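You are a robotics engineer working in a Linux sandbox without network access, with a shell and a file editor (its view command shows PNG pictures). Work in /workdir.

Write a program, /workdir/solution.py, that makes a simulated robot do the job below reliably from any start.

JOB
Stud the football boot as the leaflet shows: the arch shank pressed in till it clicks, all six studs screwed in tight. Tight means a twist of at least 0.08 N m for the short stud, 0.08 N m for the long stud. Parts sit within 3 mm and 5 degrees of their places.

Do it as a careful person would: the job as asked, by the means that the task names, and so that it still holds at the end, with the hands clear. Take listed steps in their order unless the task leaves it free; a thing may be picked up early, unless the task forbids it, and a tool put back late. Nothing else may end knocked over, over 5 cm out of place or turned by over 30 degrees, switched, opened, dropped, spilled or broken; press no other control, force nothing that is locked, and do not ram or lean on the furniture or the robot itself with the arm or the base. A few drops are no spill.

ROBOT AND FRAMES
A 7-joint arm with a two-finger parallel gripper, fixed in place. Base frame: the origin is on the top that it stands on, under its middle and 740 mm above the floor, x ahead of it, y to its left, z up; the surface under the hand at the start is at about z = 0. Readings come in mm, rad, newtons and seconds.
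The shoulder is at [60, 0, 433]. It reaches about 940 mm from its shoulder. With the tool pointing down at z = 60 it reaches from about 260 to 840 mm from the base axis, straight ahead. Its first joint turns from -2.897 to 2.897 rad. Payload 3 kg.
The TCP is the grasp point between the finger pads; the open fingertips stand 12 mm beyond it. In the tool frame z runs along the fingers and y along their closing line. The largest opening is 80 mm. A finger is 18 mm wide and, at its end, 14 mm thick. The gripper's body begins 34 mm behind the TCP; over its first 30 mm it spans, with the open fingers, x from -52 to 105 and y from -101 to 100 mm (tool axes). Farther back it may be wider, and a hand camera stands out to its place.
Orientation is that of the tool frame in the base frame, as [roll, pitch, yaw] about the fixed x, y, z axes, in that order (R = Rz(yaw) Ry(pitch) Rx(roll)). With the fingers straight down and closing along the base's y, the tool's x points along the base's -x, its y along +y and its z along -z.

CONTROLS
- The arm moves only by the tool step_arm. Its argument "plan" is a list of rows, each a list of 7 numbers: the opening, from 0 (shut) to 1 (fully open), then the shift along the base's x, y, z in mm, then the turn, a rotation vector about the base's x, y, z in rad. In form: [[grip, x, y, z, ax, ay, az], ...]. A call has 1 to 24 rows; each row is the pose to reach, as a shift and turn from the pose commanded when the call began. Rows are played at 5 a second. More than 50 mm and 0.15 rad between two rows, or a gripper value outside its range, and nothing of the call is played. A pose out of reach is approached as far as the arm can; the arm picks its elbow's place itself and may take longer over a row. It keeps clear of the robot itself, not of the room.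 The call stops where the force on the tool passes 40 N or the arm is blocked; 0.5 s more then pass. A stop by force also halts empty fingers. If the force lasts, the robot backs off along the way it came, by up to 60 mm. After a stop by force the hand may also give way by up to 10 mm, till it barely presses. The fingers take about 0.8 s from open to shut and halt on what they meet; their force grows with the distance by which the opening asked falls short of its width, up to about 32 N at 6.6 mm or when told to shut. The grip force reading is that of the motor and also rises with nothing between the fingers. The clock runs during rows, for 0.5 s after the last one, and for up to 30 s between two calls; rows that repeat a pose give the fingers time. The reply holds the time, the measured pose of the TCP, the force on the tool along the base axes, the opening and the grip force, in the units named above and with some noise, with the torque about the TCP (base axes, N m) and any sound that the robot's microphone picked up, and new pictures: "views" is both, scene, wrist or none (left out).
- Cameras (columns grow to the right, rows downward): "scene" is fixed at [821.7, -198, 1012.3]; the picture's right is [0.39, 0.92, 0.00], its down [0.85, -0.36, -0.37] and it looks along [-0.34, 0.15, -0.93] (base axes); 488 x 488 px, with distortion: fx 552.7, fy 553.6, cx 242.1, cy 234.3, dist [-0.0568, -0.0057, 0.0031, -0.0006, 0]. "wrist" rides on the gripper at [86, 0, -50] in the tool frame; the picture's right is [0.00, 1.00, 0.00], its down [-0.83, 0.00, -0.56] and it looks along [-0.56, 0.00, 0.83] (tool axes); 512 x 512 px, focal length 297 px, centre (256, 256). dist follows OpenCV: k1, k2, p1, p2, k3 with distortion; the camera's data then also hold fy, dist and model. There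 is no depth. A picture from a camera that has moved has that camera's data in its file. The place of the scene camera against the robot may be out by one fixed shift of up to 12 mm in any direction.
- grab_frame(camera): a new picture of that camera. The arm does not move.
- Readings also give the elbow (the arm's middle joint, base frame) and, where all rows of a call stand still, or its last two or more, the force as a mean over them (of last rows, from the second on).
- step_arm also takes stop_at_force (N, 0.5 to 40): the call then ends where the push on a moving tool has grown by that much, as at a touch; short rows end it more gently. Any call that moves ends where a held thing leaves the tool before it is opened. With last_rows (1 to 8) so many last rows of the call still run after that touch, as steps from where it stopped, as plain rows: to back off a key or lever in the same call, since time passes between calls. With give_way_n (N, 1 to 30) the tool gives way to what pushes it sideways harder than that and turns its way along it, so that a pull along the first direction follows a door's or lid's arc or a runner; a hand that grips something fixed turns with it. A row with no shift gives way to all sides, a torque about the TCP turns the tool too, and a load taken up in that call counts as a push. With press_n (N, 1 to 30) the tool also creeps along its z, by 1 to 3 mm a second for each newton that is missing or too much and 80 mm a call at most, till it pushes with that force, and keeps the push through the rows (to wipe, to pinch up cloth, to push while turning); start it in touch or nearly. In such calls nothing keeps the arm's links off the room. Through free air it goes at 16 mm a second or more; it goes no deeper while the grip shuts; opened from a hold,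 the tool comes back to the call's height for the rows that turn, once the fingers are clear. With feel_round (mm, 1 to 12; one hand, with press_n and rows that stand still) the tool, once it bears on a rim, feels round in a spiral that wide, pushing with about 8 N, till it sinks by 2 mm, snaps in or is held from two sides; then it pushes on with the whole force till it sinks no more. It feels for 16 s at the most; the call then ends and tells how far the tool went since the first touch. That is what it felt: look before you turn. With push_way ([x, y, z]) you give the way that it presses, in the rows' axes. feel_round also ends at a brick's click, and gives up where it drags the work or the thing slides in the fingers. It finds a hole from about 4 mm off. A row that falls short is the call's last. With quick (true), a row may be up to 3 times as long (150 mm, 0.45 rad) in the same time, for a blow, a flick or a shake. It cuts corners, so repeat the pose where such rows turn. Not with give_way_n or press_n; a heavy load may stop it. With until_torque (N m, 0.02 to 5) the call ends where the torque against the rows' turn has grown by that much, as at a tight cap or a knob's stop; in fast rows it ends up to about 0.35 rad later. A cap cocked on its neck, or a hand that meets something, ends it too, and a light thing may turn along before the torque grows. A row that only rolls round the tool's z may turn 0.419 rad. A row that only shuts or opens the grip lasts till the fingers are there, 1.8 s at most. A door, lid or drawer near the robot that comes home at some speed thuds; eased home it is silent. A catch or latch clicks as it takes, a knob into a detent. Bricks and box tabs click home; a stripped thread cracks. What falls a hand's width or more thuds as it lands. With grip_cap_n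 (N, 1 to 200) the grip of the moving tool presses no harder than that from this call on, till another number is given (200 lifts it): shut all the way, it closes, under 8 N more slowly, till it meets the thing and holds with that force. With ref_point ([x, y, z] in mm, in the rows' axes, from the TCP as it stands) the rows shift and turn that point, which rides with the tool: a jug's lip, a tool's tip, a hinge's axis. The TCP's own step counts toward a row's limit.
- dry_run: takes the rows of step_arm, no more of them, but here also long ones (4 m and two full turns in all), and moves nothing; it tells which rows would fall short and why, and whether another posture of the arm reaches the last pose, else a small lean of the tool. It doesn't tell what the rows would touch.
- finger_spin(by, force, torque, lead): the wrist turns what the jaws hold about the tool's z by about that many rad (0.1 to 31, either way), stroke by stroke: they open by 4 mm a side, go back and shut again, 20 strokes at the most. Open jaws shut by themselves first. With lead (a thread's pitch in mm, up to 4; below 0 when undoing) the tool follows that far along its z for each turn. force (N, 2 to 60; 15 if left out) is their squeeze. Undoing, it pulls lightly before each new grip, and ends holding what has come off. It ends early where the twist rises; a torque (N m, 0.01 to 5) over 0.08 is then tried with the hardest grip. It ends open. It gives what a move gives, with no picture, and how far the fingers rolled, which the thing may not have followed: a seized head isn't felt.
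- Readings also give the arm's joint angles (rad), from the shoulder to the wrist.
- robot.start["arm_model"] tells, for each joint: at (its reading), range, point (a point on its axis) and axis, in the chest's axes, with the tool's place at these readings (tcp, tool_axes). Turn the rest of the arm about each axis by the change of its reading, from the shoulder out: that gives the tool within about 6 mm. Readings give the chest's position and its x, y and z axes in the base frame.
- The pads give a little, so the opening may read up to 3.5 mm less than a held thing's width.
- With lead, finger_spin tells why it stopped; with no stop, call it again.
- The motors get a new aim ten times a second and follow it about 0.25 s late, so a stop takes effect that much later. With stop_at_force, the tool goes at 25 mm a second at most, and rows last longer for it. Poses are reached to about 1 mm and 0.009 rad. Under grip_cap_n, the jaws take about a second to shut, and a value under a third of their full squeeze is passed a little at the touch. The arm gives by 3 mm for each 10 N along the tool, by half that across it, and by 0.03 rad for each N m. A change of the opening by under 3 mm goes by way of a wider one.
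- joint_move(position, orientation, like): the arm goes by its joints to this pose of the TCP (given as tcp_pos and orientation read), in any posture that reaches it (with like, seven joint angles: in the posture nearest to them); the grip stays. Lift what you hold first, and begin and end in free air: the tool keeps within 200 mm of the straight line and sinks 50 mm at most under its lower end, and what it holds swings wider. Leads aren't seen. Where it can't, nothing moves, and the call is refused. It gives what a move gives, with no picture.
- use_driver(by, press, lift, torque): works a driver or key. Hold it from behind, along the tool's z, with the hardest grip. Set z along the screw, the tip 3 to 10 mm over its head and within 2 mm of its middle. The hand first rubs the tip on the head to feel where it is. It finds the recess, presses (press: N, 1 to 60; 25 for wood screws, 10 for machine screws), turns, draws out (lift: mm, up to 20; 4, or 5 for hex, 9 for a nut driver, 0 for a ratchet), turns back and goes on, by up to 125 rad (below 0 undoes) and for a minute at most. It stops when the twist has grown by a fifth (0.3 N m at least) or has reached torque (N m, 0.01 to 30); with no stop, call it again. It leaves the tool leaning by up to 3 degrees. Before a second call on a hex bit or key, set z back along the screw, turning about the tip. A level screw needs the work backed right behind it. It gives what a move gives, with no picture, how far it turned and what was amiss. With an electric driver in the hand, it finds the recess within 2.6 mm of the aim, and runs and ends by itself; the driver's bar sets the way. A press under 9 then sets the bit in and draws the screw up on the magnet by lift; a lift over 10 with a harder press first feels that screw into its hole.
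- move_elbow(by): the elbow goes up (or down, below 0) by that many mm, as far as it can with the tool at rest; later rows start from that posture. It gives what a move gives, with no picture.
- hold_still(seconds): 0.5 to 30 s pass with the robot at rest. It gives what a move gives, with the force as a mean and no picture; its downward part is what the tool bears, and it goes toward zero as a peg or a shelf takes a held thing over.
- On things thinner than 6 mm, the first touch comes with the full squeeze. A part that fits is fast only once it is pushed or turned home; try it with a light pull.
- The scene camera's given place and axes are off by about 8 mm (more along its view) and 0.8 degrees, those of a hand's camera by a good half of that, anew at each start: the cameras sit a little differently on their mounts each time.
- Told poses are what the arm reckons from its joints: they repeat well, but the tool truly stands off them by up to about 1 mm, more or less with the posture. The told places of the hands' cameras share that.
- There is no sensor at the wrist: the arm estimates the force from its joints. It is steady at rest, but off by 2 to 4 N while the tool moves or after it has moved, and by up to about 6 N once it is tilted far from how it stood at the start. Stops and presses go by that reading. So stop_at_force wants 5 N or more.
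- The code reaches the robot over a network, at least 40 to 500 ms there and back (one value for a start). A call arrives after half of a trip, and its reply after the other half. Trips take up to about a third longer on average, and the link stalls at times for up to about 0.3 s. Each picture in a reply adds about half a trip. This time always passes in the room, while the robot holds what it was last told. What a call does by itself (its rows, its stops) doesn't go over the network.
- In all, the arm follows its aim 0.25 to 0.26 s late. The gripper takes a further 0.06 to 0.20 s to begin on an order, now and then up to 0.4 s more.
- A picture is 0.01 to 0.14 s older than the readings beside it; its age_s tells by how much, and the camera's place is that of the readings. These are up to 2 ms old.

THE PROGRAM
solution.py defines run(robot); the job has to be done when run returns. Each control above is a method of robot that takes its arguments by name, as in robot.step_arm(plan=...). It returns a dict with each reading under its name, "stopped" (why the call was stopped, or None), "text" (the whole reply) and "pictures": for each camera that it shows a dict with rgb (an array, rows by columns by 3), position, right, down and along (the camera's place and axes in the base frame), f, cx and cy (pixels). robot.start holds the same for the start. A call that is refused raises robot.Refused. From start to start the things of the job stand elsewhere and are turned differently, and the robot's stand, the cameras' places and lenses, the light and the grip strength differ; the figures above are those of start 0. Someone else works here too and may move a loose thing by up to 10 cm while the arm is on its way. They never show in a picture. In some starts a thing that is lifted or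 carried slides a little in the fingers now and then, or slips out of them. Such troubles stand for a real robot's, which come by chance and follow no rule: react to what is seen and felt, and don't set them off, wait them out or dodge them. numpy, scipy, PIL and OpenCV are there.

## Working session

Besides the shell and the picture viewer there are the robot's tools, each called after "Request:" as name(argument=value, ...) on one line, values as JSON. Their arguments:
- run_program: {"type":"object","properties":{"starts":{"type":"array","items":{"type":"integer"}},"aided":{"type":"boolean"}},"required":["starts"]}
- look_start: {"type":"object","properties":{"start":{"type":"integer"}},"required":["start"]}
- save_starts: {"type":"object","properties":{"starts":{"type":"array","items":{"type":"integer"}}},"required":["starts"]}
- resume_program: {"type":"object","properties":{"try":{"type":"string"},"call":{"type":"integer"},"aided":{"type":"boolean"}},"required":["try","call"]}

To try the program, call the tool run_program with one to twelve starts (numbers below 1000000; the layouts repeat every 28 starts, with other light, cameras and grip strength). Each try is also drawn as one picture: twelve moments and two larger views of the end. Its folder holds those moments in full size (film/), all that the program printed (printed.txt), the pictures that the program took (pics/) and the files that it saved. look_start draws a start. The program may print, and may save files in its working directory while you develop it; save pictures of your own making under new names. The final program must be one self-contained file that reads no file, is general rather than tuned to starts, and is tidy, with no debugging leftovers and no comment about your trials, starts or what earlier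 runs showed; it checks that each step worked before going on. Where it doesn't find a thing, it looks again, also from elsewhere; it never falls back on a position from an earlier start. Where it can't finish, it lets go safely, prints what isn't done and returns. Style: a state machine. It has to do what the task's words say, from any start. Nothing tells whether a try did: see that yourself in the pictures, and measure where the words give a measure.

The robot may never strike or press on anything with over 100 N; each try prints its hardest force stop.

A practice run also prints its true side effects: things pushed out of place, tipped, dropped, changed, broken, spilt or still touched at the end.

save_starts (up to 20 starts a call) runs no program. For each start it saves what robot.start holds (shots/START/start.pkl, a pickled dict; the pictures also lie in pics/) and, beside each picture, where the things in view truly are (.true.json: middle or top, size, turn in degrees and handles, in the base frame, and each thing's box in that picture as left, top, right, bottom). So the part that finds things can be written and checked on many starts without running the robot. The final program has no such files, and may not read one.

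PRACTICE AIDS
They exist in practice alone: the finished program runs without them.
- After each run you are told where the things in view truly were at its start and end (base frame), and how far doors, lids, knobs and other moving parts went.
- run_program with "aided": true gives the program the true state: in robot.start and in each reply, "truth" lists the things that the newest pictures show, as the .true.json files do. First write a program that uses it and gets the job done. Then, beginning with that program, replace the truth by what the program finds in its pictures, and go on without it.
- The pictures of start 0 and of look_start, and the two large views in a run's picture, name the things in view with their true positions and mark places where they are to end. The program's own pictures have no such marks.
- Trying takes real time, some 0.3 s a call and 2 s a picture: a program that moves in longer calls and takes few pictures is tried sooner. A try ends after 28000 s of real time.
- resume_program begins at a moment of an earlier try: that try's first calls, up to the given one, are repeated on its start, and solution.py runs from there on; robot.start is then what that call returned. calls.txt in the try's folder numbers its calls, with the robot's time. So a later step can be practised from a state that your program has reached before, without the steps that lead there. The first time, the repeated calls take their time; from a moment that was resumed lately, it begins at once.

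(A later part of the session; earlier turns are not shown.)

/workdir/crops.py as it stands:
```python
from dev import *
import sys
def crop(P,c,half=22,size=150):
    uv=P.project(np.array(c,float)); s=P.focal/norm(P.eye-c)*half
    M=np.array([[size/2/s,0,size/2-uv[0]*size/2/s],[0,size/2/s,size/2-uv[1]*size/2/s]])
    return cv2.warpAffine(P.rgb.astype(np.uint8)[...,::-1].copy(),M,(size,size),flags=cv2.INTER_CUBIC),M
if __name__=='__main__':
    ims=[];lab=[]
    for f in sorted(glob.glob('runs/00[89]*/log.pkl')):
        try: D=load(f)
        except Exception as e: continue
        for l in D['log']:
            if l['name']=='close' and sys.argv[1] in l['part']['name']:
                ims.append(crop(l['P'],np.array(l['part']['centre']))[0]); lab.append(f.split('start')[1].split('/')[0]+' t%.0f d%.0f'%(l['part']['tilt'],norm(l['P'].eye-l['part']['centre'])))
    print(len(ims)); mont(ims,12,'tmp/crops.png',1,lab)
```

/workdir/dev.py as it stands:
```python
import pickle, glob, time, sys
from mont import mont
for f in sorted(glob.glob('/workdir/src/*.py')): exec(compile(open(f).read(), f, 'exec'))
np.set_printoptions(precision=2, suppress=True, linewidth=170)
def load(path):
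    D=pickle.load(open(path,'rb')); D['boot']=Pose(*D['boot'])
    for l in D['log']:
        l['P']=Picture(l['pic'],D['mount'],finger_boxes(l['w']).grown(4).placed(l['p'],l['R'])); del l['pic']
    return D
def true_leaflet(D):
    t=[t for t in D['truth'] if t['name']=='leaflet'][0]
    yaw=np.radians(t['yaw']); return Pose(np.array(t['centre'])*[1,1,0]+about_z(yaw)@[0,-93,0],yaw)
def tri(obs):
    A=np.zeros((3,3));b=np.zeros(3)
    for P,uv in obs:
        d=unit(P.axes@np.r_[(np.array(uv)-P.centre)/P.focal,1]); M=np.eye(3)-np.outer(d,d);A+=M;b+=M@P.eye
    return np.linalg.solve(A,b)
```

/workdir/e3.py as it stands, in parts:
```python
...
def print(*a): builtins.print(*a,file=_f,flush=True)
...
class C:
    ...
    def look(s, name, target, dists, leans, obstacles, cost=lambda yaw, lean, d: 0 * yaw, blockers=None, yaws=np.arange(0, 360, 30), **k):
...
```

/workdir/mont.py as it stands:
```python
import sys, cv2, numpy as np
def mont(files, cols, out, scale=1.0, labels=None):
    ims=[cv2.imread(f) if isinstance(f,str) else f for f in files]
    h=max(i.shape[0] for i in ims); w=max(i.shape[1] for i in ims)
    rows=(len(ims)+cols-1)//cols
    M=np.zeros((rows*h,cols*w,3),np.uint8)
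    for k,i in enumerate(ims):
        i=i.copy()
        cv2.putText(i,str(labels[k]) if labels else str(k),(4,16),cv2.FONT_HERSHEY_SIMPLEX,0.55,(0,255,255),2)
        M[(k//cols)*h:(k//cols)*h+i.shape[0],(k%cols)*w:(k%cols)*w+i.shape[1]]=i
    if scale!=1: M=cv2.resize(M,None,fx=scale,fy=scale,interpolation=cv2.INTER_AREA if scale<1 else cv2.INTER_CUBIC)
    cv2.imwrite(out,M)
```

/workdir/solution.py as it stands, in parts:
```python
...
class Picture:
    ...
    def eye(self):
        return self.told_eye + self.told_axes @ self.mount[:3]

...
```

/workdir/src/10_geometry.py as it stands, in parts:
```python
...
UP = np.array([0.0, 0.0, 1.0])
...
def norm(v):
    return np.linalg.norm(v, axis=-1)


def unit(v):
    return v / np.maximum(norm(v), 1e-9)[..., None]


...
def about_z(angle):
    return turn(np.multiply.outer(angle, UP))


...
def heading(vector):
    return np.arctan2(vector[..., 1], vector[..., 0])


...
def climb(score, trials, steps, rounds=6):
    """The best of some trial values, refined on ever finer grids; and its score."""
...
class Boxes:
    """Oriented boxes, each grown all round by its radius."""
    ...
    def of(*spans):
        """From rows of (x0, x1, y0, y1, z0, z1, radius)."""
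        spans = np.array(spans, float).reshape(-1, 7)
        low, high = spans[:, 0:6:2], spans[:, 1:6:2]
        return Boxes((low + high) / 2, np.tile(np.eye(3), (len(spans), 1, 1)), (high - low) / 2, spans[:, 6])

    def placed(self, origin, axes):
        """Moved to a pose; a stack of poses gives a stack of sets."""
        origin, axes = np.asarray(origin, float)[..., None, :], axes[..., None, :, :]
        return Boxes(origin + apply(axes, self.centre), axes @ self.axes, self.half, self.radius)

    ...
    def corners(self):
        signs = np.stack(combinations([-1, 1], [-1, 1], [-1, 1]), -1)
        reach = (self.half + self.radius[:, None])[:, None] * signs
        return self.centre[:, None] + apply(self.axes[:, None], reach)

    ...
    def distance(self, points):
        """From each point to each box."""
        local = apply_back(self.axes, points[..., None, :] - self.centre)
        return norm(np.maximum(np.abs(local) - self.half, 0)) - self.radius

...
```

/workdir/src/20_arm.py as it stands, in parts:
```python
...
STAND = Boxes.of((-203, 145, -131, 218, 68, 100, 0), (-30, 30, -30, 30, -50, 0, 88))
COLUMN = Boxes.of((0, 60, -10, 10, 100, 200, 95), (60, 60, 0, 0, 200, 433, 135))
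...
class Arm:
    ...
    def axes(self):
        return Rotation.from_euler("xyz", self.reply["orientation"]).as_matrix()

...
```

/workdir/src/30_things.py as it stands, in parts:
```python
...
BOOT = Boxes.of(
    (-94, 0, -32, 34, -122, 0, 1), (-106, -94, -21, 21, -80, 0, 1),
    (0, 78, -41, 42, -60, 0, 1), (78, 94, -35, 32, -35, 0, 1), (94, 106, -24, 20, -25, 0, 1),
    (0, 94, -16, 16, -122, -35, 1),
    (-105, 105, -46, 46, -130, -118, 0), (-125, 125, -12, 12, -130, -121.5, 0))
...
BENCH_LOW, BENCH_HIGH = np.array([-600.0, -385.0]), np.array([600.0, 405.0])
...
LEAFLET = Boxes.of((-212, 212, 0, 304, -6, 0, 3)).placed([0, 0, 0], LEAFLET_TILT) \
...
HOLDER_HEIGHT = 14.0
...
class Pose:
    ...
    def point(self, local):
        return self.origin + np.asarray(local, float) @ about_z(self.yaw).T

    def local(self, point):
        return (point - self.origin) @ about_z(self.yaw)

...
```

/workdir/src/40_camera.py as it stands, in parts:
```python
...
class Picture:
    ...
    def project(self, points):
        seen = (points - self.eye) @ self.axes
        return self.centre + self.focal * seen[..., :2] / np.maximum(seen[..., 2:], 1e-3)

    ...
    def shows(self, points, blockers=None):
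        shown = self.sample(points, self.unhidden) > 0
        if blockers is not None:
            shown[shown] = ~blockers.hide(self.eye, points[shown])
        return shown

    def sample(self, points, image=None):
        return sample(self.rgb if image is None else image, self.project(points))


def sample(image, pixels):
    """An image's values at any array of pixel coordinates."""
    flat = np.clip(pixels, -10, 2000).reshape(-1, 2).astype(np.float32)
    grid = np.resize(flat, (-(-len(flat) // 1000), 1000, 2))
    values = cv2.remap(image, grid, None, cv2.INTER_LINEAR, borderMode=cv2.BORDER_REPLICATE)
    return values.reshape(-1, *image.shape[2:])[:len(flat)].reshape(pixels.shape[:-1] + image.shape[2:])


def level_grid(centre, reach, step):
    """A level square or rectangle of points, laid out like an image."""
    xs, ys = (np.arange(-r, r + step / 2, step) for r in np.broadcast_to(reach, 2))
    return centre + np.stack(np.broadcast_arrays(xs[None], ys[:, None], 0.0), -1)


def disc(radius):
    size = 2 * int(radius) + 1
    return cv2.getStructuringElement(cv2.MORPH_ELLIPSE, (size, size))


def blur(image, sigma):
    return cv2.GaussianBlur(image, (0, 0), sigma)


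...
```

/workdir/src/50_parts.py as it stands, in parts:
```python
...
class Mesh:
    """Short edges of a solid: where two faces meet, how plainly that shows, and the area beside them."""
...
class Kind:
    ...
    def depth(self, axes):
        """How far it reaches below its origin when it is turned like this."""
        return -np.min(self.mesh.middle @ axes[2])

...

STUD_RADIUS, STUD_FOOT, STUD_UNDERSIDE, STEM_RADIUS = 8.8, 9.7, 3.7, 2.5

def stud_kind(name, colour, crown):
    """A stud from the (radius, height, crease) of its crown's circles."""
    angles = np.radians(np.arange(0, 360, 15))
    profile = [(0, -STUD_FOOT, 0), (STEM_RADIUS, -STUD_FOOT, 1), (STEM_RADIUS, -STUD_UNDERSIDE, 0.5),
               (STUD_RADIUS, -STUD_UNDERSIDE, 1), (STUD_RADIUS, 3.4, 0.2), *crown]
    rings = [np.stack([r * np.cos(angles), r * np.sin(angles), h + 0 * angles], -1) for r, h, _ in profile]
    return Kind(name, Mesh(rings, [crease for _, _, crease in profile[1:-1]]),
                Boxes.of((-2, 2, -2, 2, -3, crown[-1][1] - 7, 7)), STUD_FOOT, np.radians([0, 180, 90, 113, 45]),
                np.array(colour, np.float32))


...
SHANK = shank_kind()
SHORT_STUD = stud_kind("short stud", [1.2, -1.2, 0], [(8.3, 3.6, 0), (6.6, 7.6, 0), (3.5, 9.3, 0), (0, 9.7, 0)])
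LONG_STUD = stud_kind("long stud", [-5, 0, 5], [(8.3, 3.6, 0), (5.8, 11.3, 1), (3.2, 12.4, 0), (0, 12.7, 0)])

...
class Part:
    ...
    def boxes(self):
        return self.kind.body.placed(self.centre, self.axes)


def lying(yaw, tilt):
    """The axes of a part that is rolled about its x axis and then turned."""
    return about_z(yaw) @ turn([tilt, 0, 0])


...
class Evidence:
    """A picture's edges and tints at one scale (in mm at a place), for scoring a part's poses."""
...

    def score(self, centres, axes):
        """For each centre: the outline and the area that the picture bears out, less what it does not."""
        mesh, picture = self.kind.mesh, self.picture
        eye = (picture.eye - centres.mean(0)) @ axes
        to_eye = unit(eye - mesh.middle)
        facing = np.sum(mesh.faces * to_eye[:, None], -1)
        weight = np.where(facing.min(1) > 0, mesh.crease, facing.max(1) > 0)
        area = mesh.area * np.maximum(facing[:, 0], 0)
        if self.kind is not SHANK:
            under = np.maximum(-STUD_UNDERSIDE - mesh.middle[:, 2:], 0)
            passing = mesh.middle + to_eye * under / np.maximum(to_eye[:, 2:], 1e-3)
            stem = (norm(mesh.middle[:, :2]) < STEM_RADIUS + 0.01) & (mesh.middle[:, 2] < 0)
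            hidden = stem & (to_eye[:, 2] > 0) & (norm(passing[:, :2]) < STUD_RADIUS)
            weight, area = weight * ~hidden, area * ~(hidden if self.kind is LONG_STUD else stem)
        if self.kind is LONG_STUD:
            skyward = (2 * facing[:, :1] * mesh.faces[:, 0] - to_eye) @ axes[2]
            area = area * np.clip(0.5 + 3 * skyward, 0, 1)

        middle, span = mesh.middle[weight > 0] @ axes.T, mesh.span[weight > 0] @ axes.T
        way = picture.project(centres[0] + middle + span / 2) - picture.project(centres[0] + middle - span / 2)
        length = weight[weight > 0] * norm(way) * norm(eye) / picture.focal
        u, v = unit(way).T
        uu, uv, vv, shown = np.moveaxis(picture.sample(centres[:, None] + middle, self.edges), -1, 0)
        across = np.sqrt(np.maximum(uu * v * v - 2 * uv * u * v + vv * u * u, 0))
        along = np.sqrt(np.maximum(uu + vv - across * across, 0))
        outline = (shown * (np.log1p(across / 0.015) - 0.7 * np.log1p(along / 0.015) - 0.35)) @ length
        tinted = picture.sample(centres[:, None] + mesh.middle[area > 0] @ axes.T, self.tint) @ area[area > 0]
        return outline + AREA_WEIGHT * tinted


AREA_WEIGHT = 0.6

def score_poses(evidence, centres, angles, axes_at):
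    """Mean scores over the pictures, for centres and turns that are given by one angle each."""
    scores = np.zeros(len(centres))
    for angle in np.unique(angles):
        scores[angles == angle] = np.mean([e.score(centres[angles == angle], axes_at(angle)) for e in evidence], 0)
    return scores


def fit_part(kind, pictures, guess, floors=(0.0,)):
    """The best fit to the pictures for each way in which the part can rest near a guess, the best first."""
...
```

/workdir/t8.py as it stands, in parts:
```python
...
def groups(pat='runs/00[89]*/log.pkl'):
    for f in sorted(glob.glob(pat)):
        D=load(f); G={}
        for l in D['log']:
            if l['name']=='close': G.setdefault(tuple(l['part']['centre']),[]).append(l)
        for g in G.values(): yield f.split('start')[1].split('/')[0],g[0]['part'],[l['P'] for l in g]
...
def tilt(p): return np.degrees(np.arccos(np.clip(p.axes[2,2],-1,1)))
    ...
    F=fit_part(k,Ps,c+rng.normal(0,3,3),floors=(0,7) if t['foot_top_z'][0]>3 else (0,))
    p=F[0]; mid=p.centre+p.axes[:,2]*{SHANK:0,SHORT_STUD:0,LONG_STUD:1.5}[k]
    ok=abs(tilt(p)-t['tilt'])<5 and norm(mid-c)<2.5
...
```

View /workdir/tmp/a.png

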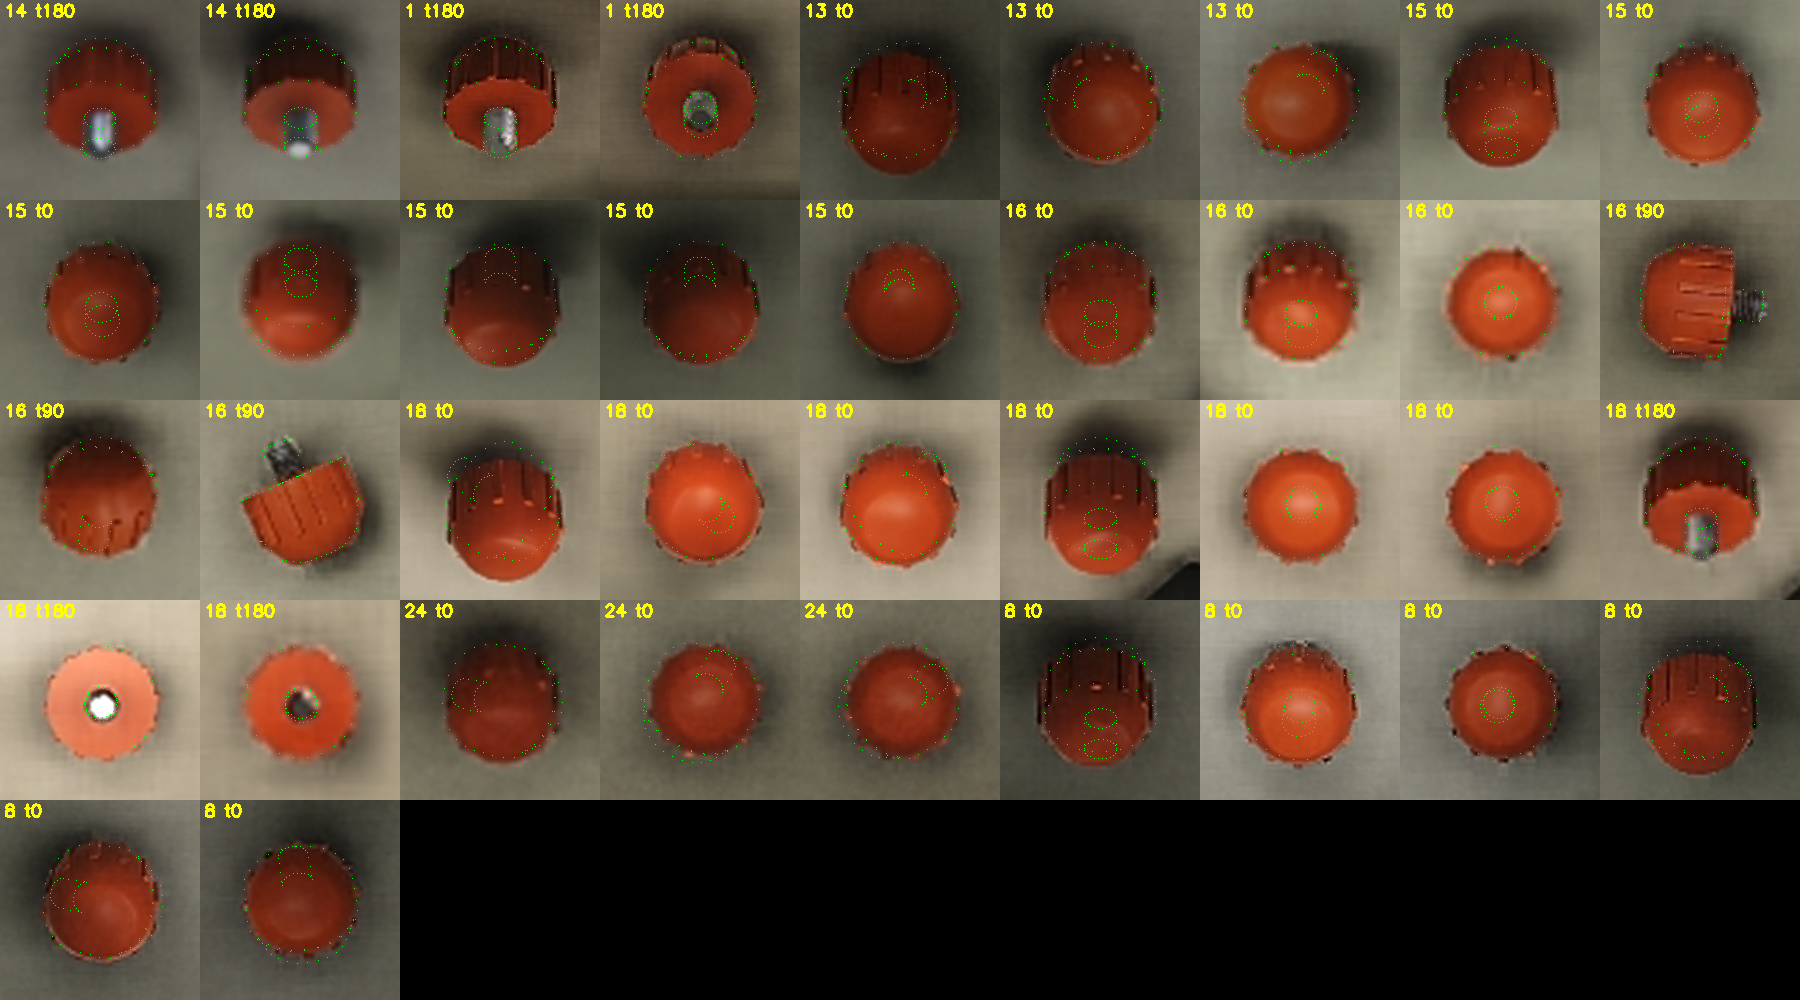

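```bash
cd /workdir && python3 - <<'E'
s=open('src/50_parts.py').read()
s=s.replace('''            weight, area = weight * ~hidden, area * ~(hidden if self.kind is LONG_STUD else stem)
''','''            weight, area = weight * ~hidden, area * ~hidden
''')
s=s.replace('''        tinted = picture.sample(centres[:, None] + mesh.middle[area > 0] @ axes.T, self.tint) @ area[area > 0]
        return outline + AREA_WEIGHT * tinted
''','''        tint = picture.sample(centres[:, None] + mesh.middle[area > 0] @ axes.T, self.tint)
        if self.kind is SHORT_STUD:
            tint = np.where(stem[area > 0], -3 * np.maximum(tint, 0), tint)
        return outline + AREA_WEIGHT * tint @ area[area > 0]
''')
open('src/50_parts.py','w').write(s)
E
cat > t10.py <<'E'
from t8 import *
import dev
name=sys.argv[1]; K=SHORT_STUD if name=='short' else LONG_STUD
dev.AREA_WEIGHT=0
G=[]
for s,t,Ps in groups():
    if name in t['name'] and len(Ps)>1:
        c=np.array(t['centre']); F=fit_part(K,Ps,c); p=[p for p in F if abs(tilt(p)-t['tilt'])<3][0]
        if p.fit>20: G.append([np.radians(t['tilt']),np.r_[p.centre,heading(p.axes[:,0])],[Evidence(P,K,c,0.3) for P in Ps]])
def build(v):
    foot,under,R,ribtop,r0,r1,h1,r2,h2,h3,sr=v
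    dev.STUD_FOOT,dev.STUD_UNDERSIDE,dev.STUD_RADIUS,dev.STEM_RADIUS=foot,under,R,sr
    angles = np.radians(np.arange(0, 360, 15))
    profile = [(0,-foot,0),(sr,-foot,1),(sr,-under,0.5),(R,-under,1),(R,ribtop,0.2),(r0,ribtop+.1,0),(r1,h1,name=='long'),(r2,h2,0),(0,h3,0)]
    K.mesh=Mesh([np.stack([r*np.cos(angles),r*np.sin(angles),h+0*angles],-1) for r,h,_ in profile],[c for _,_,c in profile[1:-1]])
def total(v,upd=False):
    build(v); S=0
    for g in G:
        tl,x,ev=g; x=x.copy(); x[2]=K.depth(lying(0,tl))
        b,f=climb(lambda T:score_poses(ev,T[:,:3],T[:,3],lambda y:lying(y,tl)),x[None],[0.3,0.3,0,0],rounds=2)
        if upd: g[1]=b
        S+=f
    return S/len(G)
v=np.array([9.7,3.7,8.8,3.4,8.3,6.6,7.6,3.5,9.3,9.7,2.5] if name=='short' else [9.7,3.7,8.8,3.4,8.3,5.8,11.3,3.2,12.4,12.7,2.5])
best=total(v,True)
for st in (0.5,0.3,0.3,0.15):
    for i in [0,2,3,4,5,6,7,8,9,10]:
        for sg in (1,-1):
            while True:
                w=v.copy(); w[i]+=sg*st
                if w[8]>w[9] or w[6]>w[8] or w[4]>w[2]: break
                f=total(w)
                if f>best+0.03: v,best=w,f
                else: break
    best=total(v,True); print(name,v,best)
E
(python3 t10.py short > tmp/o1 2>&1 &  python3 t10.py long > tmp/o2 2>&1; wait); cat tmp/o1 tmp/o2
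```

```text
short [10.7  3.7  8.8  2.9  7.8  8.1  4.1  5.   8.8  9.2  2.5] 126.09729704366535
short [11.   3.7  9.1  4.4  7.8  8.4  3.8  5.   8.8  9.2  2.5] 134.76563806180192
short [10.7  3.7  8.8  4.4  7.8  8.7  3.2  5.3  8.5  9.2  2.8] 138.4236523723865
short [10.55  3.7   8.8   4.55  7.8   8.85  3.05  5.6   8.35  9.2   2.8 ] 140.1248094215821
long [10.7  3.7  8.8  3.9  8.3  5.8 11.3  3.2 12.4 12.7  3. ] 72.50098354979427
long [10.7  3.7  8.8  4.2  8.3  5.8 11.6  3.5 12.4 12.7  3.3] 73.20044249461118
long [10.4  3.7  8.8  4.5  8.3  5.8 11.9  3.8 12.4 12.7  3.3] 73.76632674961076
long [10.4   3.7   8.65  4.35  8.3   5.8  11.9   3.8  12.4  12.7   3.3 ] 73.89117454374242
```

```bash
cd /workdir && python3 - <<'E'
s=open('src/50_parts.py').read()
s=s.replace("= 8.8, 9.7, 3.7, 2.5","= 8.8, 10.4, 3.7, 2.7").replace("(STUD_RADIUS, 3.4, 0.2)","(STUD_RADIUS, 4.2, 0.2)")
s=s.replace("[(8.3, 3.6, 0), (6.6, 7.6, 0), (3.5, 9.3, 0), (0, 9.7, 0)]","[(8.2, 4.3, 0), (6.9, 7.2, 0), (5.4, 8.4, 0), (0, 9.2, 0)]")
s=s.replace("[(8.3, 3.6, 0), (5.8, 11.3, 1), (3.2, 12.4, 0), (0, 12.7, 0)]","[(8.3, 4.3, 0), (5.8, 11.7, 1), (3.5, 12.3, 0), (0, 12.5, 0)]")
open('src/50_parts.py','w').write(s)
E
sed -i 's/SHORT_STUD:0,LONG_STUD:1.5/SHORT_STUD:-0.6,LONG_STUD:1.0/' t8.py;  python3 t8.py long | cut -c1-75; python3 t8.py short
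```

```text
14 2 t 113 OK  [0.9 1.4 0.4] 113:89 90:57 45:39 180:32 0:23 0.6s 
14 2 t 0 OK  [0.9 0.6 0.4] 0:86 180:46 113:40 90:37 45:36 0.5s 
3 2 t 0 OK  [-0.1 -0.2  0.4] 0:99 180:68 90:43 113:43 45:28 0.5s 
3 2 t 0 OK  [-0.1 -0.2  0.4] 0:110 180:71 113:63 90:57 45:54 0.5s 
1 3 t 0 OK  [ 0.5 -0.7  0.4] 0:83 113:29 45:24 180:24 90:22 0.8s 
1 3 t 0 OK  [-0.5 -1.5  0.4] 0:72 45:33 90:27 113:26 180:21 0.8s 
11 3 t 0 OK  [ 0.8 -0.6  0.4] 0:90 45:37 180:36 113:34 90:29 0.8s 
11 3 t 0 OK  [ 0.3 -0.1  0.4] 0:73 180:28 113:24 90:21 45:19 0.8s 
13 3 t 90 OK  [ 1.3 -0.6 -0.2] 90:79 45:41 113:40 0:32 180:16 0.8s 
13 3 t 0 OK  [ 1.4 -0.6  0.4] 0:68 45:45 113:37 90:34 180:27 0.8s 
15 3 t 0 OK  [ 0.9 -0.   0.4] 0:100 180:60 113:48 45:41 90:33 0.8s 
15 3 t 0 OK  [0.7 0.4 0.4] 0:64 45:41 180:30 113:30 90:29 0.8s 
16 3 t 0 OK  [ 1.  -0.4  0.4] 0:45 45:36 113:36 90:19 180:9 0.7s 
16 3 t 0 OK  [-0.3  0.   0.4] 0:75 180:23 45:18 113:14 90:13 0.8s 
18 3 t 0 OK  [0.9 0.8 0.4] 0:80 45:76 113:65 90:64 180:51 0.8s 
18 3 t 0 OK  [0.6 0.6 0.4] 0:68 45:37 90:26 113:24 180:21 0.8s 
21 3 t 0 BAD [13.5 -8.3  0.4] 0:-57 113:-59 45:-64 90:-67 180:-90 0.7s 
21 3 t 0 OK  [-0.6  0.8  0.4] 0:43 90:37 45:33 113:26 180:13 0.8s 
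23 2 t 0 OK  [-0.4 -0.1  0.4] 0:68 180:34 90:26 45:22 113:18 0.5s 
23 3 t 180 OK  [-0.6 -0.2  0.5] 180:158 45:91 0:75 90:70 113:69 0.8s 
24 3 t 0 OK  [-0.9  0.3  0.4] 0:84 90:42 113:41 180:36 45:36 0.8s 
24 3 t 90 OK  [-0.4  0.4 -0.2] 90:100 45:80 113:79 180:73 0:56 0.8s 
8 3 t 0 OK  [-1.5 -0.1  0.4] 0:73 113:55 45:48 180:38 90:38 0.8s 
8 3 t 0 OK  [-0.7 -0.8  0.4] 0:75 113:35 180:34 45:25 90:18 0.8s 
14 2 t 180 OK  [ 0.4  0.9 -0.3] 180:142 45:119 90:102 113:95 0:89 0.8s 
1 2 t 180 OK  [-0.4 -1.  -0.3] 180:148 45:111 90:90 113:86 0:81 0.8s 
13 3 t 0 BAD [ 2.7 -0.1 -1.2] 45:145 0:129 113:107 90:98 180:88 1.2s 
15 3 t 0 OK  [ 0.8 -0.2 -0.2] 0:146 45:143 113:113 90:102 180:97 1.2s 
15 1 t 0 BAD [-1.2  1.4 -1.2] 45:191 0:188 90:187 113:153 180:144 0.4s 
15 3 t 0 OK  [ 0.6 -0.1 -0.2] 0:136 45:112 113:80 90:70 180:59 1.2s 
16 3 t 0 OK  [-0.1  0.6 -0.2] 0:173 45:170 180:152 113:135 90:113 1.2s 
16 3 t 90 BAD [ 0.4  1.1 -0.2] 45:141 90:139 0:118 113:112 180:98 1.2s 
18 3 t 0 OK  [ 0.7  0.2 -0.2] 0:132 45:127 113:106 180:90 90:85 1.1s 
18 3 t 0 BAD [ 0.4  2.1 -1.2] 45:131 0:123 180:111 113:105 90:96 1.1s 
18 3 t 180 OK  [ 0.2  0.3 -0.3] 180:140 45:123 0:103 113:87 90:73 1.2s 
24 3 t 0 OK  [-0.6  0.  -0.2] 0:141 45:129 113:102 90:98 180:79 1.2s 
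24 3 t 0 BAD [-0.6 -0.9 -1.2] 45:145 0:134 180:120 113:107 90:102 1.2s 
24 3 t 0 OK  [-1.3 -0.1 -0.2] 0:135 45:126 113:99 90:96 180:80 1.2s 
8 3 t 0 BAD [-1.2 -0.5 -1.2] 45:145 0:125 180:105 113:100 90:95 1.1s 
8 3 t 0 BAD [-0.2  0.4 -1.2] 45:144 0:130 113:104 90:97 180:87 1.1s 
```

```bash
cd /workdir && python3 - <<'E'
s=open('src/50_parts.py').read()
a=s.index('    def score(self, centres, axes):'); b=s.index('def score_poses')
s=s[:a]+'''    def slopes(self, centres, middle, span):
        """How strong the picture's edges are across and along some short lines, and how long these look."""
        picture = self.picture
        way = picture.project(centres[0] + middle + span / 2) - picture.project(centres[0] + middle - span / 2)
        u, v = unit(way).T
        uu, uv, vv, shown = np.moveaxis(picture.sample(centres[:, None] + middle, self.edges), -1, 0)
        across = np.maximum(uu * v * v - 2 * uv * u * v + vv * u * u, 0)
        strengths = np.log1p(np.sqrt([across, np.maximum(uu + vv - across, 0)]) / 0.015)
        return *(strengths * shown), shown * norm(way) * norm(picture.eye - centres[0]) / picture.focal

    def features(self, centres, axes):
        """For each centre: the outline and the area that the picture bears out, less what it does not."""
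        kind, mesh = self.kind, self.kind.mesh
        to_eye = unit((self.picture.eye - centres.mean(0)) @ axes - mesh.middle)
        facing = np.sum(mesh.faces * to_eye[:, None], -1)
        height, middle, span = mesh.middle[:, 2], mesh.middle @ axes.T, mesh.span @ axes.T
        stem = (norm(mesh.middle[:, :2]) < STEM_RADIUS + 0.01) & (height < 0) & (kind is not SHANK)
        passing = mesh.middle + to_eye * (-STUD_UNDERSIDE - height[:, None]) / np.maximum(to_eye[:, 2:], 1e-3)
        seen = ~(stem & (to_eye[:, 2] > 0) & (norm(passing[:, :2]) < STUD_RADIUS))
        weight = seen * np.where(facing.min(1) > 0, mesh.crease, facing.max(1) > 0)
        area = seen * mesh.area * np.maximum(facing[:, 0], 0)

        across, along, length = self.slopes(centres, middle[weight > 0], span[weight > 0])
        F = [(x * length) @ weight[weight > 0] for x in (across, along, 1)]
        ribs = (area > 0) & (facing[:, 0] > 0.4) & (np.abs(height) < 4) & (np.abs(mesh.faces[:, 0, 2]) < 0.1)
        across, along, _ = self.slopes(centres, middle[ribs], span[ribs]) if ribs.any() else np.zeros((3,len(centres),0))
        F += [across @ area[ribs], along @ area[ribs], 0*F[0] + area[ribs].sum()]
        plain = (area > 0) & (facing[:, 0] > 0.5) & ~ribs & ~stem & (np.abs(height - 4.25) > 0.3)
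        across, along, _ = self.slopes(centres, middle[plain], span[plain])
        F += [np.maximum(across, along) @ area[plain], 0*F[0] + area[plain].sum()]
        if kind is LONG_STUD:
            skyward = (2 * facing[:, :1] * mesh.faces[:, 0] - to_eye) @ axes[2]
            area = area * np.clip(0.5 + 3 * skyward, 0, 1)
        tint = self.picture.sample(centres[:, None] + middle[area > 0], self.tint)
        F += [tint @ (area * ~stem)[area > 0], np.maximum(tint, 0) @ (area * stem)[area > 0]]
        return np.stack(F, -1)

    def score(self, centres, axes):
        return self.features(centres, axes) @ WEIGHTS[self.kind.name]


WEIGHTS = {'arch shank': [1, -.7, -.35, 0, 0, 0, 0, 0, .6, 0], 'short stud': [1, -.7, -.35, .5, -.5, 0, -.2, .1, .6, -1.8],
           'long stud': [1, -.7, -.35, .5, -.5, 0, 0, 0, .6, .6]}


'''+s[b:]
open('src/50_parts.py','w').write(s)
E
(python3 t8.py long | cut -c1-75 > tmp/o1 &  python3 t8.py short > tmp/o2; wait); cat tmp/o1 tmp/o2
```

```text
14 2 t 113 OK  [0.2 1.6 0.4] 113:102 90:62 45:47 180:34 0:25 0.9s 
14 2 t 0 OK  [0.8 0.8 0.4] 0:85 180:54 90:43 113:34 45:32 0.9s 
3 2 t 0 OK  [-0.6 -0.6  0.4] 0:101 180:76 113:48 90:47 45:37 0.9s 
3 2 t 0 OK  [-0.  -0.2  0.4] 0:104 180:71 90:69 113:61 45:53 0.9s 
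1 3 t 0 OK  [ 0.5 -0.7  0.4] 0:90 113:44 90:33 180:32 45:27 1.4s 
1 3 t 0 OK  [-0.6 -1.6  0.4] 0:77 113:37 90:37 45:30 180:27 1.3s 
11 3 t 0 OK  [ 0.8 -0.5  0.4] 0:93 180:42 90:37 113:36 45:25 1.3s 
11 3 t 0 OK  [ 0.3 -0.2  0.4] 0:85 180:49 90:36 45:27 113:19 1.3s 
13 3 t 90 OK  [ 1.3 -0.3 -0.2] 90:132 113:62 45:43 0:35 180:22 1.3s 
13 3 t 0 OK  [ 1.4 -0.7  0.4] 0:78 90:49 45:45 113:41 180:38 1.3s 
15 3 t 0 OK  [ 0.9 -0.   0.4] 0:97 180:59 113:48 90:48 45:47 1.3s 
15 3 t 0 OK  [0.7 0.3 0.4] 0:68 90:44 113:43 45:35 180:34 1.3s 
16 3 t 0 BAD [ 0.9  0.5 -1.6] 113:52 0:44 90:40 45:37 180:10 1.3s 
16 3 t 0 OK  [-1.1  0.4  0.4] 0:79 180:30 113:28 90:25 45:23 1.3s 
18 3 t 0 BAD [-1.9 -2.3 -1.6] 113:80 0:79 90:72 45:71 180:55 1.4s 
18 3 t 0 OK  [0.6 0.6 0.4] 0:69 113:43 45:35 90:33 180:19 1.4s 
21 3 t 0 BAD [13.5 -8.2  0.4] 0:-57 113:-58 90:-60 45:-63 180:-86 1.3s 
21 3 t 0 BAD [ 0.4  1.4 -2.2] 90:48 0:44 113:39 45:38 180:18 1.4s 
23 2 t 0 OK  [-0.5 -0.2  0.4] 0:68 90:42 113:38 180:36 45:24 0.9s 
23 3 t 180 OK  [-0.7 -0.2  0.5] 180:160 45:102 0:80 90:79 113:68 1.3s 
24 3 t 0 OK  [-0.8  0.4  0.4] 0:85 90:60 113:52 45:43 180:38 1.4s 
24 3 t 90 OK  [-0.3  0.4 -0.2] 90:159 113:108 45:74 180:69 0:55 1.4s 
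8 3 t 0 OK  [-1.5  0.   0.4] 0:73 113:71 90:57 45:38 180:38 1.3s 
8 3 t 0 OK  [-0.  -0.6  0.4] 0:77 180:40 113:34 90:30 45:29 1.4s 
14 2 t 180 OK  [ 0.6  0.8 -0.3] 180:118 90:96 45:88 113:87 0:63 1.1s 
1 2 t 180 OK  [-0.4 -1.  -0.3] 180:129 90:86 45:84 113:75 0:64 1.1s 
13 3 t 0 BAD [ 2.8 -0.2 -1.2] 45:122 0:115 113:103 90:92 180:58 1.7s 
15 3 t 0 OK  [ 0.8 -0.3 -0.2] 0:137 45:124 113:104 90:99 180:78 1.6s 
15 1 t 0 BAD [-1.5  1.7 -1.2] 45:172 90:162 0:154 113:146 180:108 0.6s 
15 3 t 0 OK  [ 0.6 -0.2 -0.2] 0:127 45:102 90:74 113:73 180:40 1.5s 
16 3 t 0 OK  [-0.1  0.6 -0.2] 0:145 45:142 113:118 90:115 180:106 1.5s 
16 3 t 90 OK  [ 0.   0.6 -0.2] 90:154 113:123 45:116 0:87 180:56 1.5s 
18 3 t 0 OK  [ 1.  -0.  -0.2] 0:122 45:108 113:92 90:85 180:70 1.6s 
18 3 t 0 OK  [-0.3  0.4 -0.2] 0:110 45:107 113:100 90:95 180:80 1.5s 
18 3 t 180 OK  [ 0.3  0.3 -0.3] 180:106 45:90 113:88 0:77 90:76 1.6s 
24 3 t 0 OK  [-0.9 -0.2 -0.2] 0:137 45:112 113:96 90:94 180:66 1.6s 
24 3 t 0 BAD [-1.  -0.9 -1.2] 45:115 113:114 0:111 90:104 180:79 1.6s 
24 3 t 0 OK  [-1.4 -0.2 -0.2] 0:131 45:107 113:93 90:92 180:63 1.6s 
8 3 t 0 BAD [-1.1 -0.6 -1.2] 45:115 0:113 90:98 113:96 180:80 1.7s 
8 3 t 0 OK  [-0.5  0.1 -0.2] 0:124 45:118 113:105 90:99 180:66 1.6s 
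```

```bash
cd /workdir && cat > src/55_survey.py <<'E'
class BenchMap:
    """Several pictures merged into one view of the bench from above, in the boot's axes."""
    STEP = 1.5

    def __init__(self, pictures, boot, blockers):
        middle, reach = (BENCH_HIGH + BENCH_LOW) / 2, (BENCH_HIGH - BENCH_LOW) / 2 - 12
        self.boot = boot
        self.grid = boot.point(level_grid(np.append(middle, 12 - boot.origin[2]), reach, self.STEP))
        layers = np.ma.stack([self.layer(picture, blockers) for picture in pictures])
        merged = np.ma.median(layers, 0).filled(0)
        self.shade, self.contrast = merged[..., :3], merged[..., 3]

    def layer(self, picture, blockers):
        """One picture's shades and fine contrast, masked where it does not show the bench."""
        shown = picture.shows(self.grid, blockers)
        level = np.log(picture.sample(self.grid) + 12)
        filled = np.where(shown[..., None], level, np.median(level[shown], 0) if shown.any() else 0)
        bench = cv2.medianBlur((filled[::3, ::3] * 45).astype(np.uint8), 33).astype(np.float32) / 45
        shade = level - cv2.resize(bench, shown.shape[::-1])
        grey = shade.mean(-1)
        contrast = blur(np.abs(blur(grey, 0.7) - blur(grey, 3)) * shown, 3)
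        return np.ma.array(np.dstack([shade, contrast]), mask=np.dstack([~shown] * 4))

    def patches(self, mask, thinnest):
        """The rectangles round a mask's patches, as (centre, axes, length, width)."""
        mask = cv2.morphologyEx(mask.astype(np.uint8), cv2.MORPH_OPEN, disc(thinnest / 2 / self.STEP))
        for outline in cv2.findContours(mask, cv2.RETR_EXTERNAL, cv2.CHAIN_APPROX_NONE)[0]:
            middle, sides, angle = cv2.minAreaRect(outline)
            axes = about_z(self.boot.yaw + np.radians(angle + 90 * (sides[1] > sides[0])))
            yield sample(self.grid, np.array(middle)), axes, (max(sides) + 1) * self.STEP, (min(sides) + 1) * self.STEP

    def holders(self):
        """Boxes round the wooden stud holders."""
        red, green, blue = np.moveaxis(self.shade, -1, 0)
        wood = cv2.morphologyEx((red - blue > 0.3).astype(np.uint8), cv2.MORPH_CLOSE, disc(3)) & (red - green < 0.6)
        wood = cv2.morphologyEx(wood, cv2.MORPH_CLOSE, disc(4))
        return sum((Boxes.of((-length / 2, length / 2, -width / 2, width / 2, 0, HOLDER_HEIGHT, 0))
                    .placed(centre * [1, 1, 0], axes) for centre, axes, length, width in self.patches(wood, 26)),
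                   Boxes.of())

    def parts(self, fixtures):
        """Likely parts of each kind, the likeliest first."""
        apart = fixtures.distance(self.grid * [1, 1, 0] + 3 * UP).min(-1)
        red = self.shade[..., 0] - self.shade[..., 1] > 0.6
        found = [Part(SHORT_STUD, centre, np.eye(3), -abs(length - 18))
                 for centre, _, length, _ in self.patches(red, 7) if length < 45]
        dark = (self.shade[..., 0] < -0.6) & ~red & (apart > 3)
        found += [Part(SHANK, centre, axes, -abs(length - 53) - abs(width - 18))
                  for centre, axes, length, width in self.patches(dark, 9) if 25 < length < 90 and width < 45]
        silver = blur(LONG_STUD.tint(self.shade) * (self.shade[..., 0] > -0.7), 2) * self.contrast * (apart > 5)
        for row, column in np.argwhere((silver == cv2.dilate(silver, disc(10))) & (silver > 0.004)):
            found.append(Part(LONG_STUD, self.grid[row, column], np.eye(3), silver[row, column]))
        return sorted(found, key=lambda part: -part.fit)


E
cat > t11.py <<'E'
from dev import *
KIND={'arch shank':SHANK,'short stud':SHORT_STUD,'long stud':LONG_STUD}
for f in sorted(glob.glob(sys.argv[1])):
    D=load(f); b=D['boot']; L=true_leaflet(D); t0=time.time()
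    fix=b.boxes(BOOT)+L.boxes(LEAFLET)+STAND
    M=BenchMap([l['P'] for l in D['log'] if l['name'] in('survey','find')],b,fix+COLUMN)
    H=M.holders(); P=M.parts(fix+H)
    out=[]
    for t in D['truth']:
        if 'holder' in t['name'] and len(H.centre):
            i=norm(H.centre-t['centre']).argmin(); out.append('H%s%s'%((H.centre[i]-t['centre'])[:2].round().astype(int),(H.half[i,:2]*2).round().astype(int)))
    print(f[5:16],'%.1fs'%(time.time()-t0),len(H.centre),*out)
    for k in KIND:
        T=np.array([t['centre'] for t in D['truth'] if t['name']==k]); ps=[p for p in P if p.kind is KIND[k]]
        d=[norm((T-p.centre)[:,:2]).min() for p in ps]
        print('     ',k,len(T),' '.join(('%.0f(%.3g)'%(e,p.fit) if e<12 else 'X%s(%.3g)'%(b.local(p.centre)[:2].round().astype(int),p.fit)) for e,p in zip(d,ps)), 'MISSING' if sum(e<12 for e in d)<len(T) else '')
E
python3 t11.py 'runs/00[89]*/log.pkl'
```

```text
008_start14 3.1s 2 H[2 1][192  51] H[2 2][104  51]
      arch shank 1 4(-4.66) 
      short stud 4 3(-0) 2(-1.74) 2(-2.41) MISSING
      long stud 2 2(0.0788) 1(0.0703) X[-284  -11](0.0238) X[-239 -120](0.0164) X[291 -33](0.0142) X[-233    8](0.0109) X[-254    8](0.0105) X[ -99 -154](0.0105) X[-113   17](0.00756) X[-130   -1](0.00727) X[-117  -17](0.00679) X[-497  -11](0.00646) X[-342  -10](0.006) X[204  79](0.00561) X[230 142](0.00557) X[-461  -12](0.0055) X[245 -31](0.00507) X[-588  -37](0.00482) X[-387  -10](0.00475) X[-564  -37](0.00429) 
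008_start3/ 3.4s 2 H[1 1][195  52] H[-1  0][102  54]
      arch shank 1 X[  71 -305](-22.8) X[-104  -80](-29.1) MISSING
      short stud 4 1(-0) 1(-0.471) 2(-1.5) 0(-3.65) 
      long stud 2 2(0.0659) 6(0.0603) X[259  32](0.0368) X[-100  -82](0.0259) X[150 236](0.0198) X[130   5](0.0167) X[   7 -353](0.0141) X[115  17](0.0141) X[282 -32](0.0111) X[-130    1](0.00891) X[252 -31](0.00884) X[ 76 -52](0.00819) X[-174  171](0.00662) X[ -3 165](0.00616) X[-45 167](0.006) X[-88 168](0.00573) X[-217  173](0.00554) X[ 40 164](0.00534) X[-132  170](0.00481) X[ 81 162](0.00467) 
009_start1/ 3.2s 2 H[ 2 -1][105  52] H[-1 -1][195  55]
      arch shank 1 2(-4) 
      short stud 4 0(-0) 1(-0.471) 2(-0.808) 7(-5.27) 
      long stud 2 3(0.0721) 3(0.062) X[-159   25](0.0375) X[-159    3](0.0359) X[260 152](0.0128) X[-130  157](0.0125) X[114  17](0.00945) X[-501  -64](0.00942) X[-130   -3](0.00931) X[-15 -52](0.00892) X[-87 158](0.00866) X[274  74](0.0077) X[209 169](0.00682) X[-422  -67](0.00675) X[-46  52](0.00664) X[130   5](0.00596) X[246 176](0.00584) X[234 149](0.00537) X[-389  -67](0.00509) X[234  76](0.00499) X[111 -18](0.00492) X[-237    8](0.00475) X[215 392](0.00418) X[-111  -18](0.00417) X[135 166](0.00407) X[-45 160](0.00406) X[  9 161](0.00403) 
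009_start11 3.2s 2 H[1 1][106  54] H[-1  1][195  56]
      arch shank 1  MISSING
      short stud 4 2(-0) 1(-0.4) 3(-1.07) 1(-1.5) 6(-9.79) 
      long stud 2 1(0.0576) 4(0.0476) X[-354   52](0.0422) X[-375   57](0.0399) X[-11 -52](0.0115) X[-141  214](0.0106) X[-588  -43](0.0105) X[165 137](0.00854) X[-401  -61](0.00809) X[ 78 142](0.00799) X[100 -52](0.0076) X[188 136](0.00741) X[ 19 -55](0.00721) X[-500  -62](0.00696) X[ 98 140](0.0068) X[-522  -62](0.00651) X[ 44 -55](0.00637) X[-480  -62](0.00631) X[-93 151](0.0057) X[129 139](0.00529) X[212 134](0.00504) X[-524  -45](0.00501) X[-545  -46](0.00501) X[-130   -1](0.00491) X[250 133](0.00447) X[-453  -61](0.00442) X[-121  152](0.00438) X[86 58](0.00424) 
009_start13 3.2s 2 H[1 1][192  54] H[3 0][105  54]
      arch shank 1 4(-5.68) 
      short stud 4 2(-0) 2(-0.623) 3(-1.58) 3(-9.79) 
      long stud 2 2(0.108) 2(0.0859) X[-154   78](0.0291) X[-492   42](0.00976) X[-472   43](0.00902) X[-81 180](0.00792) X[131  -2](0.00666) X[-570   44](0.00611) X[-554   44](0.00605) X[272  45](0.0054) X[-155  253](0.00499) X[-255    8](0.00468) X[-139  180](0.00455) X[249 180](0.0045) X[252 -31](0.00408) 
009_start15 3.3s 2 H[1 1][100  54] H[2 0][192  52]
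      arch shank 1 2(-1.5) 
      short stud 4 1(-1.5) 1(-1.5) 1(-1.5) 1(-1.53) 
      long stud 2 2(0.132) 1(0.0742) X[300 -31](0.0436) X[-143   52](0.0333) X[287  32](0.0283) X[240 256](0.0168) X[131  -3](0.0144) X[45 52](0.0133) X[-58  51](0.0127) X[-179  227](0.012) X[-14  52](0.0115) X[-111  -39](0.0109) X[240 368](0.0106) X[129  16](0.0102) X[14 52](0.00891) X[-169   75](0.00776) X[-131   -3](0.00772) X[95 52](0.00718) X[  9 169](0.00708) X[-111   27](0.00684) X[222 184](0.00635) X[ 119 -373](0.00633) X[ 51 172](0.00633) X[233 394](0.00609) X[-12 167](0.00506) X[ 75 173](0.00497) X[179 181](0.00478) 
009_start16 3.0s 2 H[-1 -1][196  55] H[1 1][106  52]
      arch shank 1 2(-3.47) 
      short stud 4 3(-1.46) 5(-3.08) 5(-6) 5(-9.79) 5(-9.79) 
      long stud 2 X[-562  145](0.0788) X[-534  170](0.0775) 1(0.0528) X[-549  210](0.0512) X[-576  228](0.047) 1(0.0455) X[-546  116](0.0357) X[-509  199](0.0287) X[-528  224](0.0276) X[-239    8](0.0205) X[-481  159](0.0191) X[-136   56](0.0187) X[-258 -241](0.0161) X[-291    8](0.0144) X[-426  131](0.0143) X[-130  -10](0.00828) X[-16 -52](0.00751) X[130  -4](0.00741) X[-135   91](0.0072) X[-10  52](0.00677) X[296  59](0.006) X[101 -52](0.00528) X[ 41 -52](0.00413) 
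009_start18 3.2s 2 H[ 2 -1][104  54] H[0 2][195  54]
      arch shank 1 2(-2.8) 
      short stud 4 2(-1.07) 2(-1.32) MISSING
      long stud 2 3(0.0685) 2(0.0452) X[-184 -161](0.0289) X[-394  -62](0.0126) X[261 -31](0.00998) X[-253    6](0.00776) X[-231    6](0.00736) X[-99 156](0.00728) X[ -9 -55](0.00676) X[130   2](0.00634) X[166 258](0.00542) X[-588  -40](0.00487) X[128  59](0.00447) 
009_start21 3.2s 2 H[2 0][105  54] H[-1  0][194  54]
      arch shank 1 3(-4.64) 
      short stud 4 4(-0.964) 3(-0.964) 1(-2.59) 3(-4.5) 
      long stud 4 2(0.0524) 1(0.0456) X[ -72 -145](0.0315) X[256 -32](0.0154) X[-141  220](0.00657) X[131  -2](0.00655) X[-399  -62](0.00622) X[-130    0](0.00549) X[-252    7](0.00489) X[-280    6](0.00428) X[ 27 161](0.00425) MISSING
009_start23 3.3s 2 H[1 0][104  51] H[1 0][194  52]
      arch shank 1 2(-3.45) 
      short stud 4 1(-0.4) 1(-1.5) 1(-1.5) 1(-3) 
      long stud 2 4(0.169) 2(0.0804) X[-165   78](0.0209) X[130   4](0.0144) X[-192   44](0.0112) X[-150   52](0.011) X[-130  155](0.0107) X[ 21 -52](0.0101) X[111 -19](0.01) X[186 242](0.00979) X[-576 -284](0.00933) X[-166   59](0.00914) X[-542 -250](0.00885) X[252  32](0.00873) X[-117  -17](0.00854) X[-165  154](0.00825) X[-81 156](0.00797) X[-130   -6](0.00794) X[279  32](0.00778) X[271 -31](0.00665) X[-267   83](0.00642) X[ 29 161](0.00591) X[-13 160](0.00559) X[-39 158](0.0054) X[168 166](0.00536) X[250 -31](0.00531) X[ 80 -52](0.00508) X[184 394](0.00489) X[-200  152](0.00478) X[-57 158](0.0045) 
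009_start24 3.3s 2 H[0 2][103  54] H[-1  1][192  52]
      arch shank 1 1(-2.93) X[-302  102](-27.6) X[-317  170](-29.9) 
      short stud 4 0(-0.941) 1(-1.5) 1(-1.65) 1(-3) 
      long stud 2 1(0.199) 0(0.0964) X[-174  -10](0.0403) X[285 -31](0.0203) X[267 -31](0.0198) X[249 -31](0.0189) X[-111   28](0.0173) X[-215  -16](0.0156) X[168  14](0.0144) X[131   4](0.0131) X[  0 185](0.0124) X[-324   52](0.0118) X[-131    0](0.0114) X[-143  116](0.0108) X[60 51](0.0105) X[168 176](0.0103) X[-123  191](0.01) X[-66 188](0.00997) X[-93 124](0.00986) X[-122  -18](0.00964) X[201 174](0.00946) X[278  32](0.00938) X[-125  131](0.00931) X[-88 190](0.00919) X[39 52](0.00869) X[146 178](0.00835) X[120 -18](0.00763) X[-7 51](0.00761) X[-419  307](0.00753) X[-48  52](0.00746) X[ 45 -52](0.00738) X[-38 187](0.00712) X[-27  51](0.00662) X[-500  394](0.00658) X[-22 -52](0.00651) X[-287  136](0.00651) X[ 58 182](0.0064) X[114 179](0.00612) X[-285   95](0.00595) X[ 87 181](0.00563) X[-194  272](0.00541) X[252  32](0.00491) X[-447  332](0.00466) X[-464  350](0.00455) 
009_start8/ 3.3s 2 H[12  0][86 51] H[-1 -1][193  54]
      arch shank 1 3(-9.3) X[-400  387](-14) X[240 325](-26.8) 
      short stud 4 1(-0) 0(-0.271) 2(-2.38) 1(-3) 
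      long stud 2 4(0.0806) 5(0.0538) X[-129 -177](0.0183) X[-150 -184](0.0169) X[276  32](0.0151) X[285 -33](0.00978) X[-111  178](0.00739) X[ 41 -52](0.00699) X[-132  178](0.00619) X[ 96 -52](0.00577) X[130   5](0.00563) X[-204   71](0.00498) X[-186  179](0.00486) X[ 69 -52](0.00485) X[-33 -52](0.00463) X[-117  -17](0.00437) X[338  32](0.00423) X[69 52](0.00416) 
```

```bash
cd /workdir && cat > t12.py <<'E'
from dev import *
ims=[]
for f in sys.argv[1:]:
    D=load(f+'/log.pkl'); b=D['boot']; L=true_leaflet(D)
    fix=b.boxes(BOOT)+L.boxes(LEAFLET)+STAND
    Ps=[l['P'] for l in D['log'] if l['name'] in('survey','find')]
    M=BenchMap(Ps,b,fix+COLUMN)
    im=np.clip(128+M.shade*100,0,255).astype(np.uint8)[...,::-1].copy()
    for t in D['truth']:
        if 'shank' in t['name']:
            print(t['centre']); p=(b.local(np.array(t['centre']))-b.local(M.grid[0,0]))/M.STEP; cv2.circle(im,(int(p[0]),int(p[1])),26,(0,255,0))
            P=max(Ps,key=lambda P:P.shows(np.array([t['centre']]))[0]*1000-norm(P.eye-t['centre'])*.1+P.eye[0]*.2)
    im2=P.rgb.astype(np.uint8)[...,::-1].copy()
    for c in P.project(STAND.corners()[0]): cv2.circle(im2,tuple(c.astype(int)),3,(0,0,255),-1)
    ims+=[im[::-1].copy(),im2]
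mont(ims,2,'tmp/a.png',0.9)
E
python3 t12.py runs/008_start3 runs/009_start11 runs/009_start16
```

```text
[410.0, 123.0, 6.0]
[79.0, 338.0, 6.0]
[31.0, 394.0, 6.0]
```

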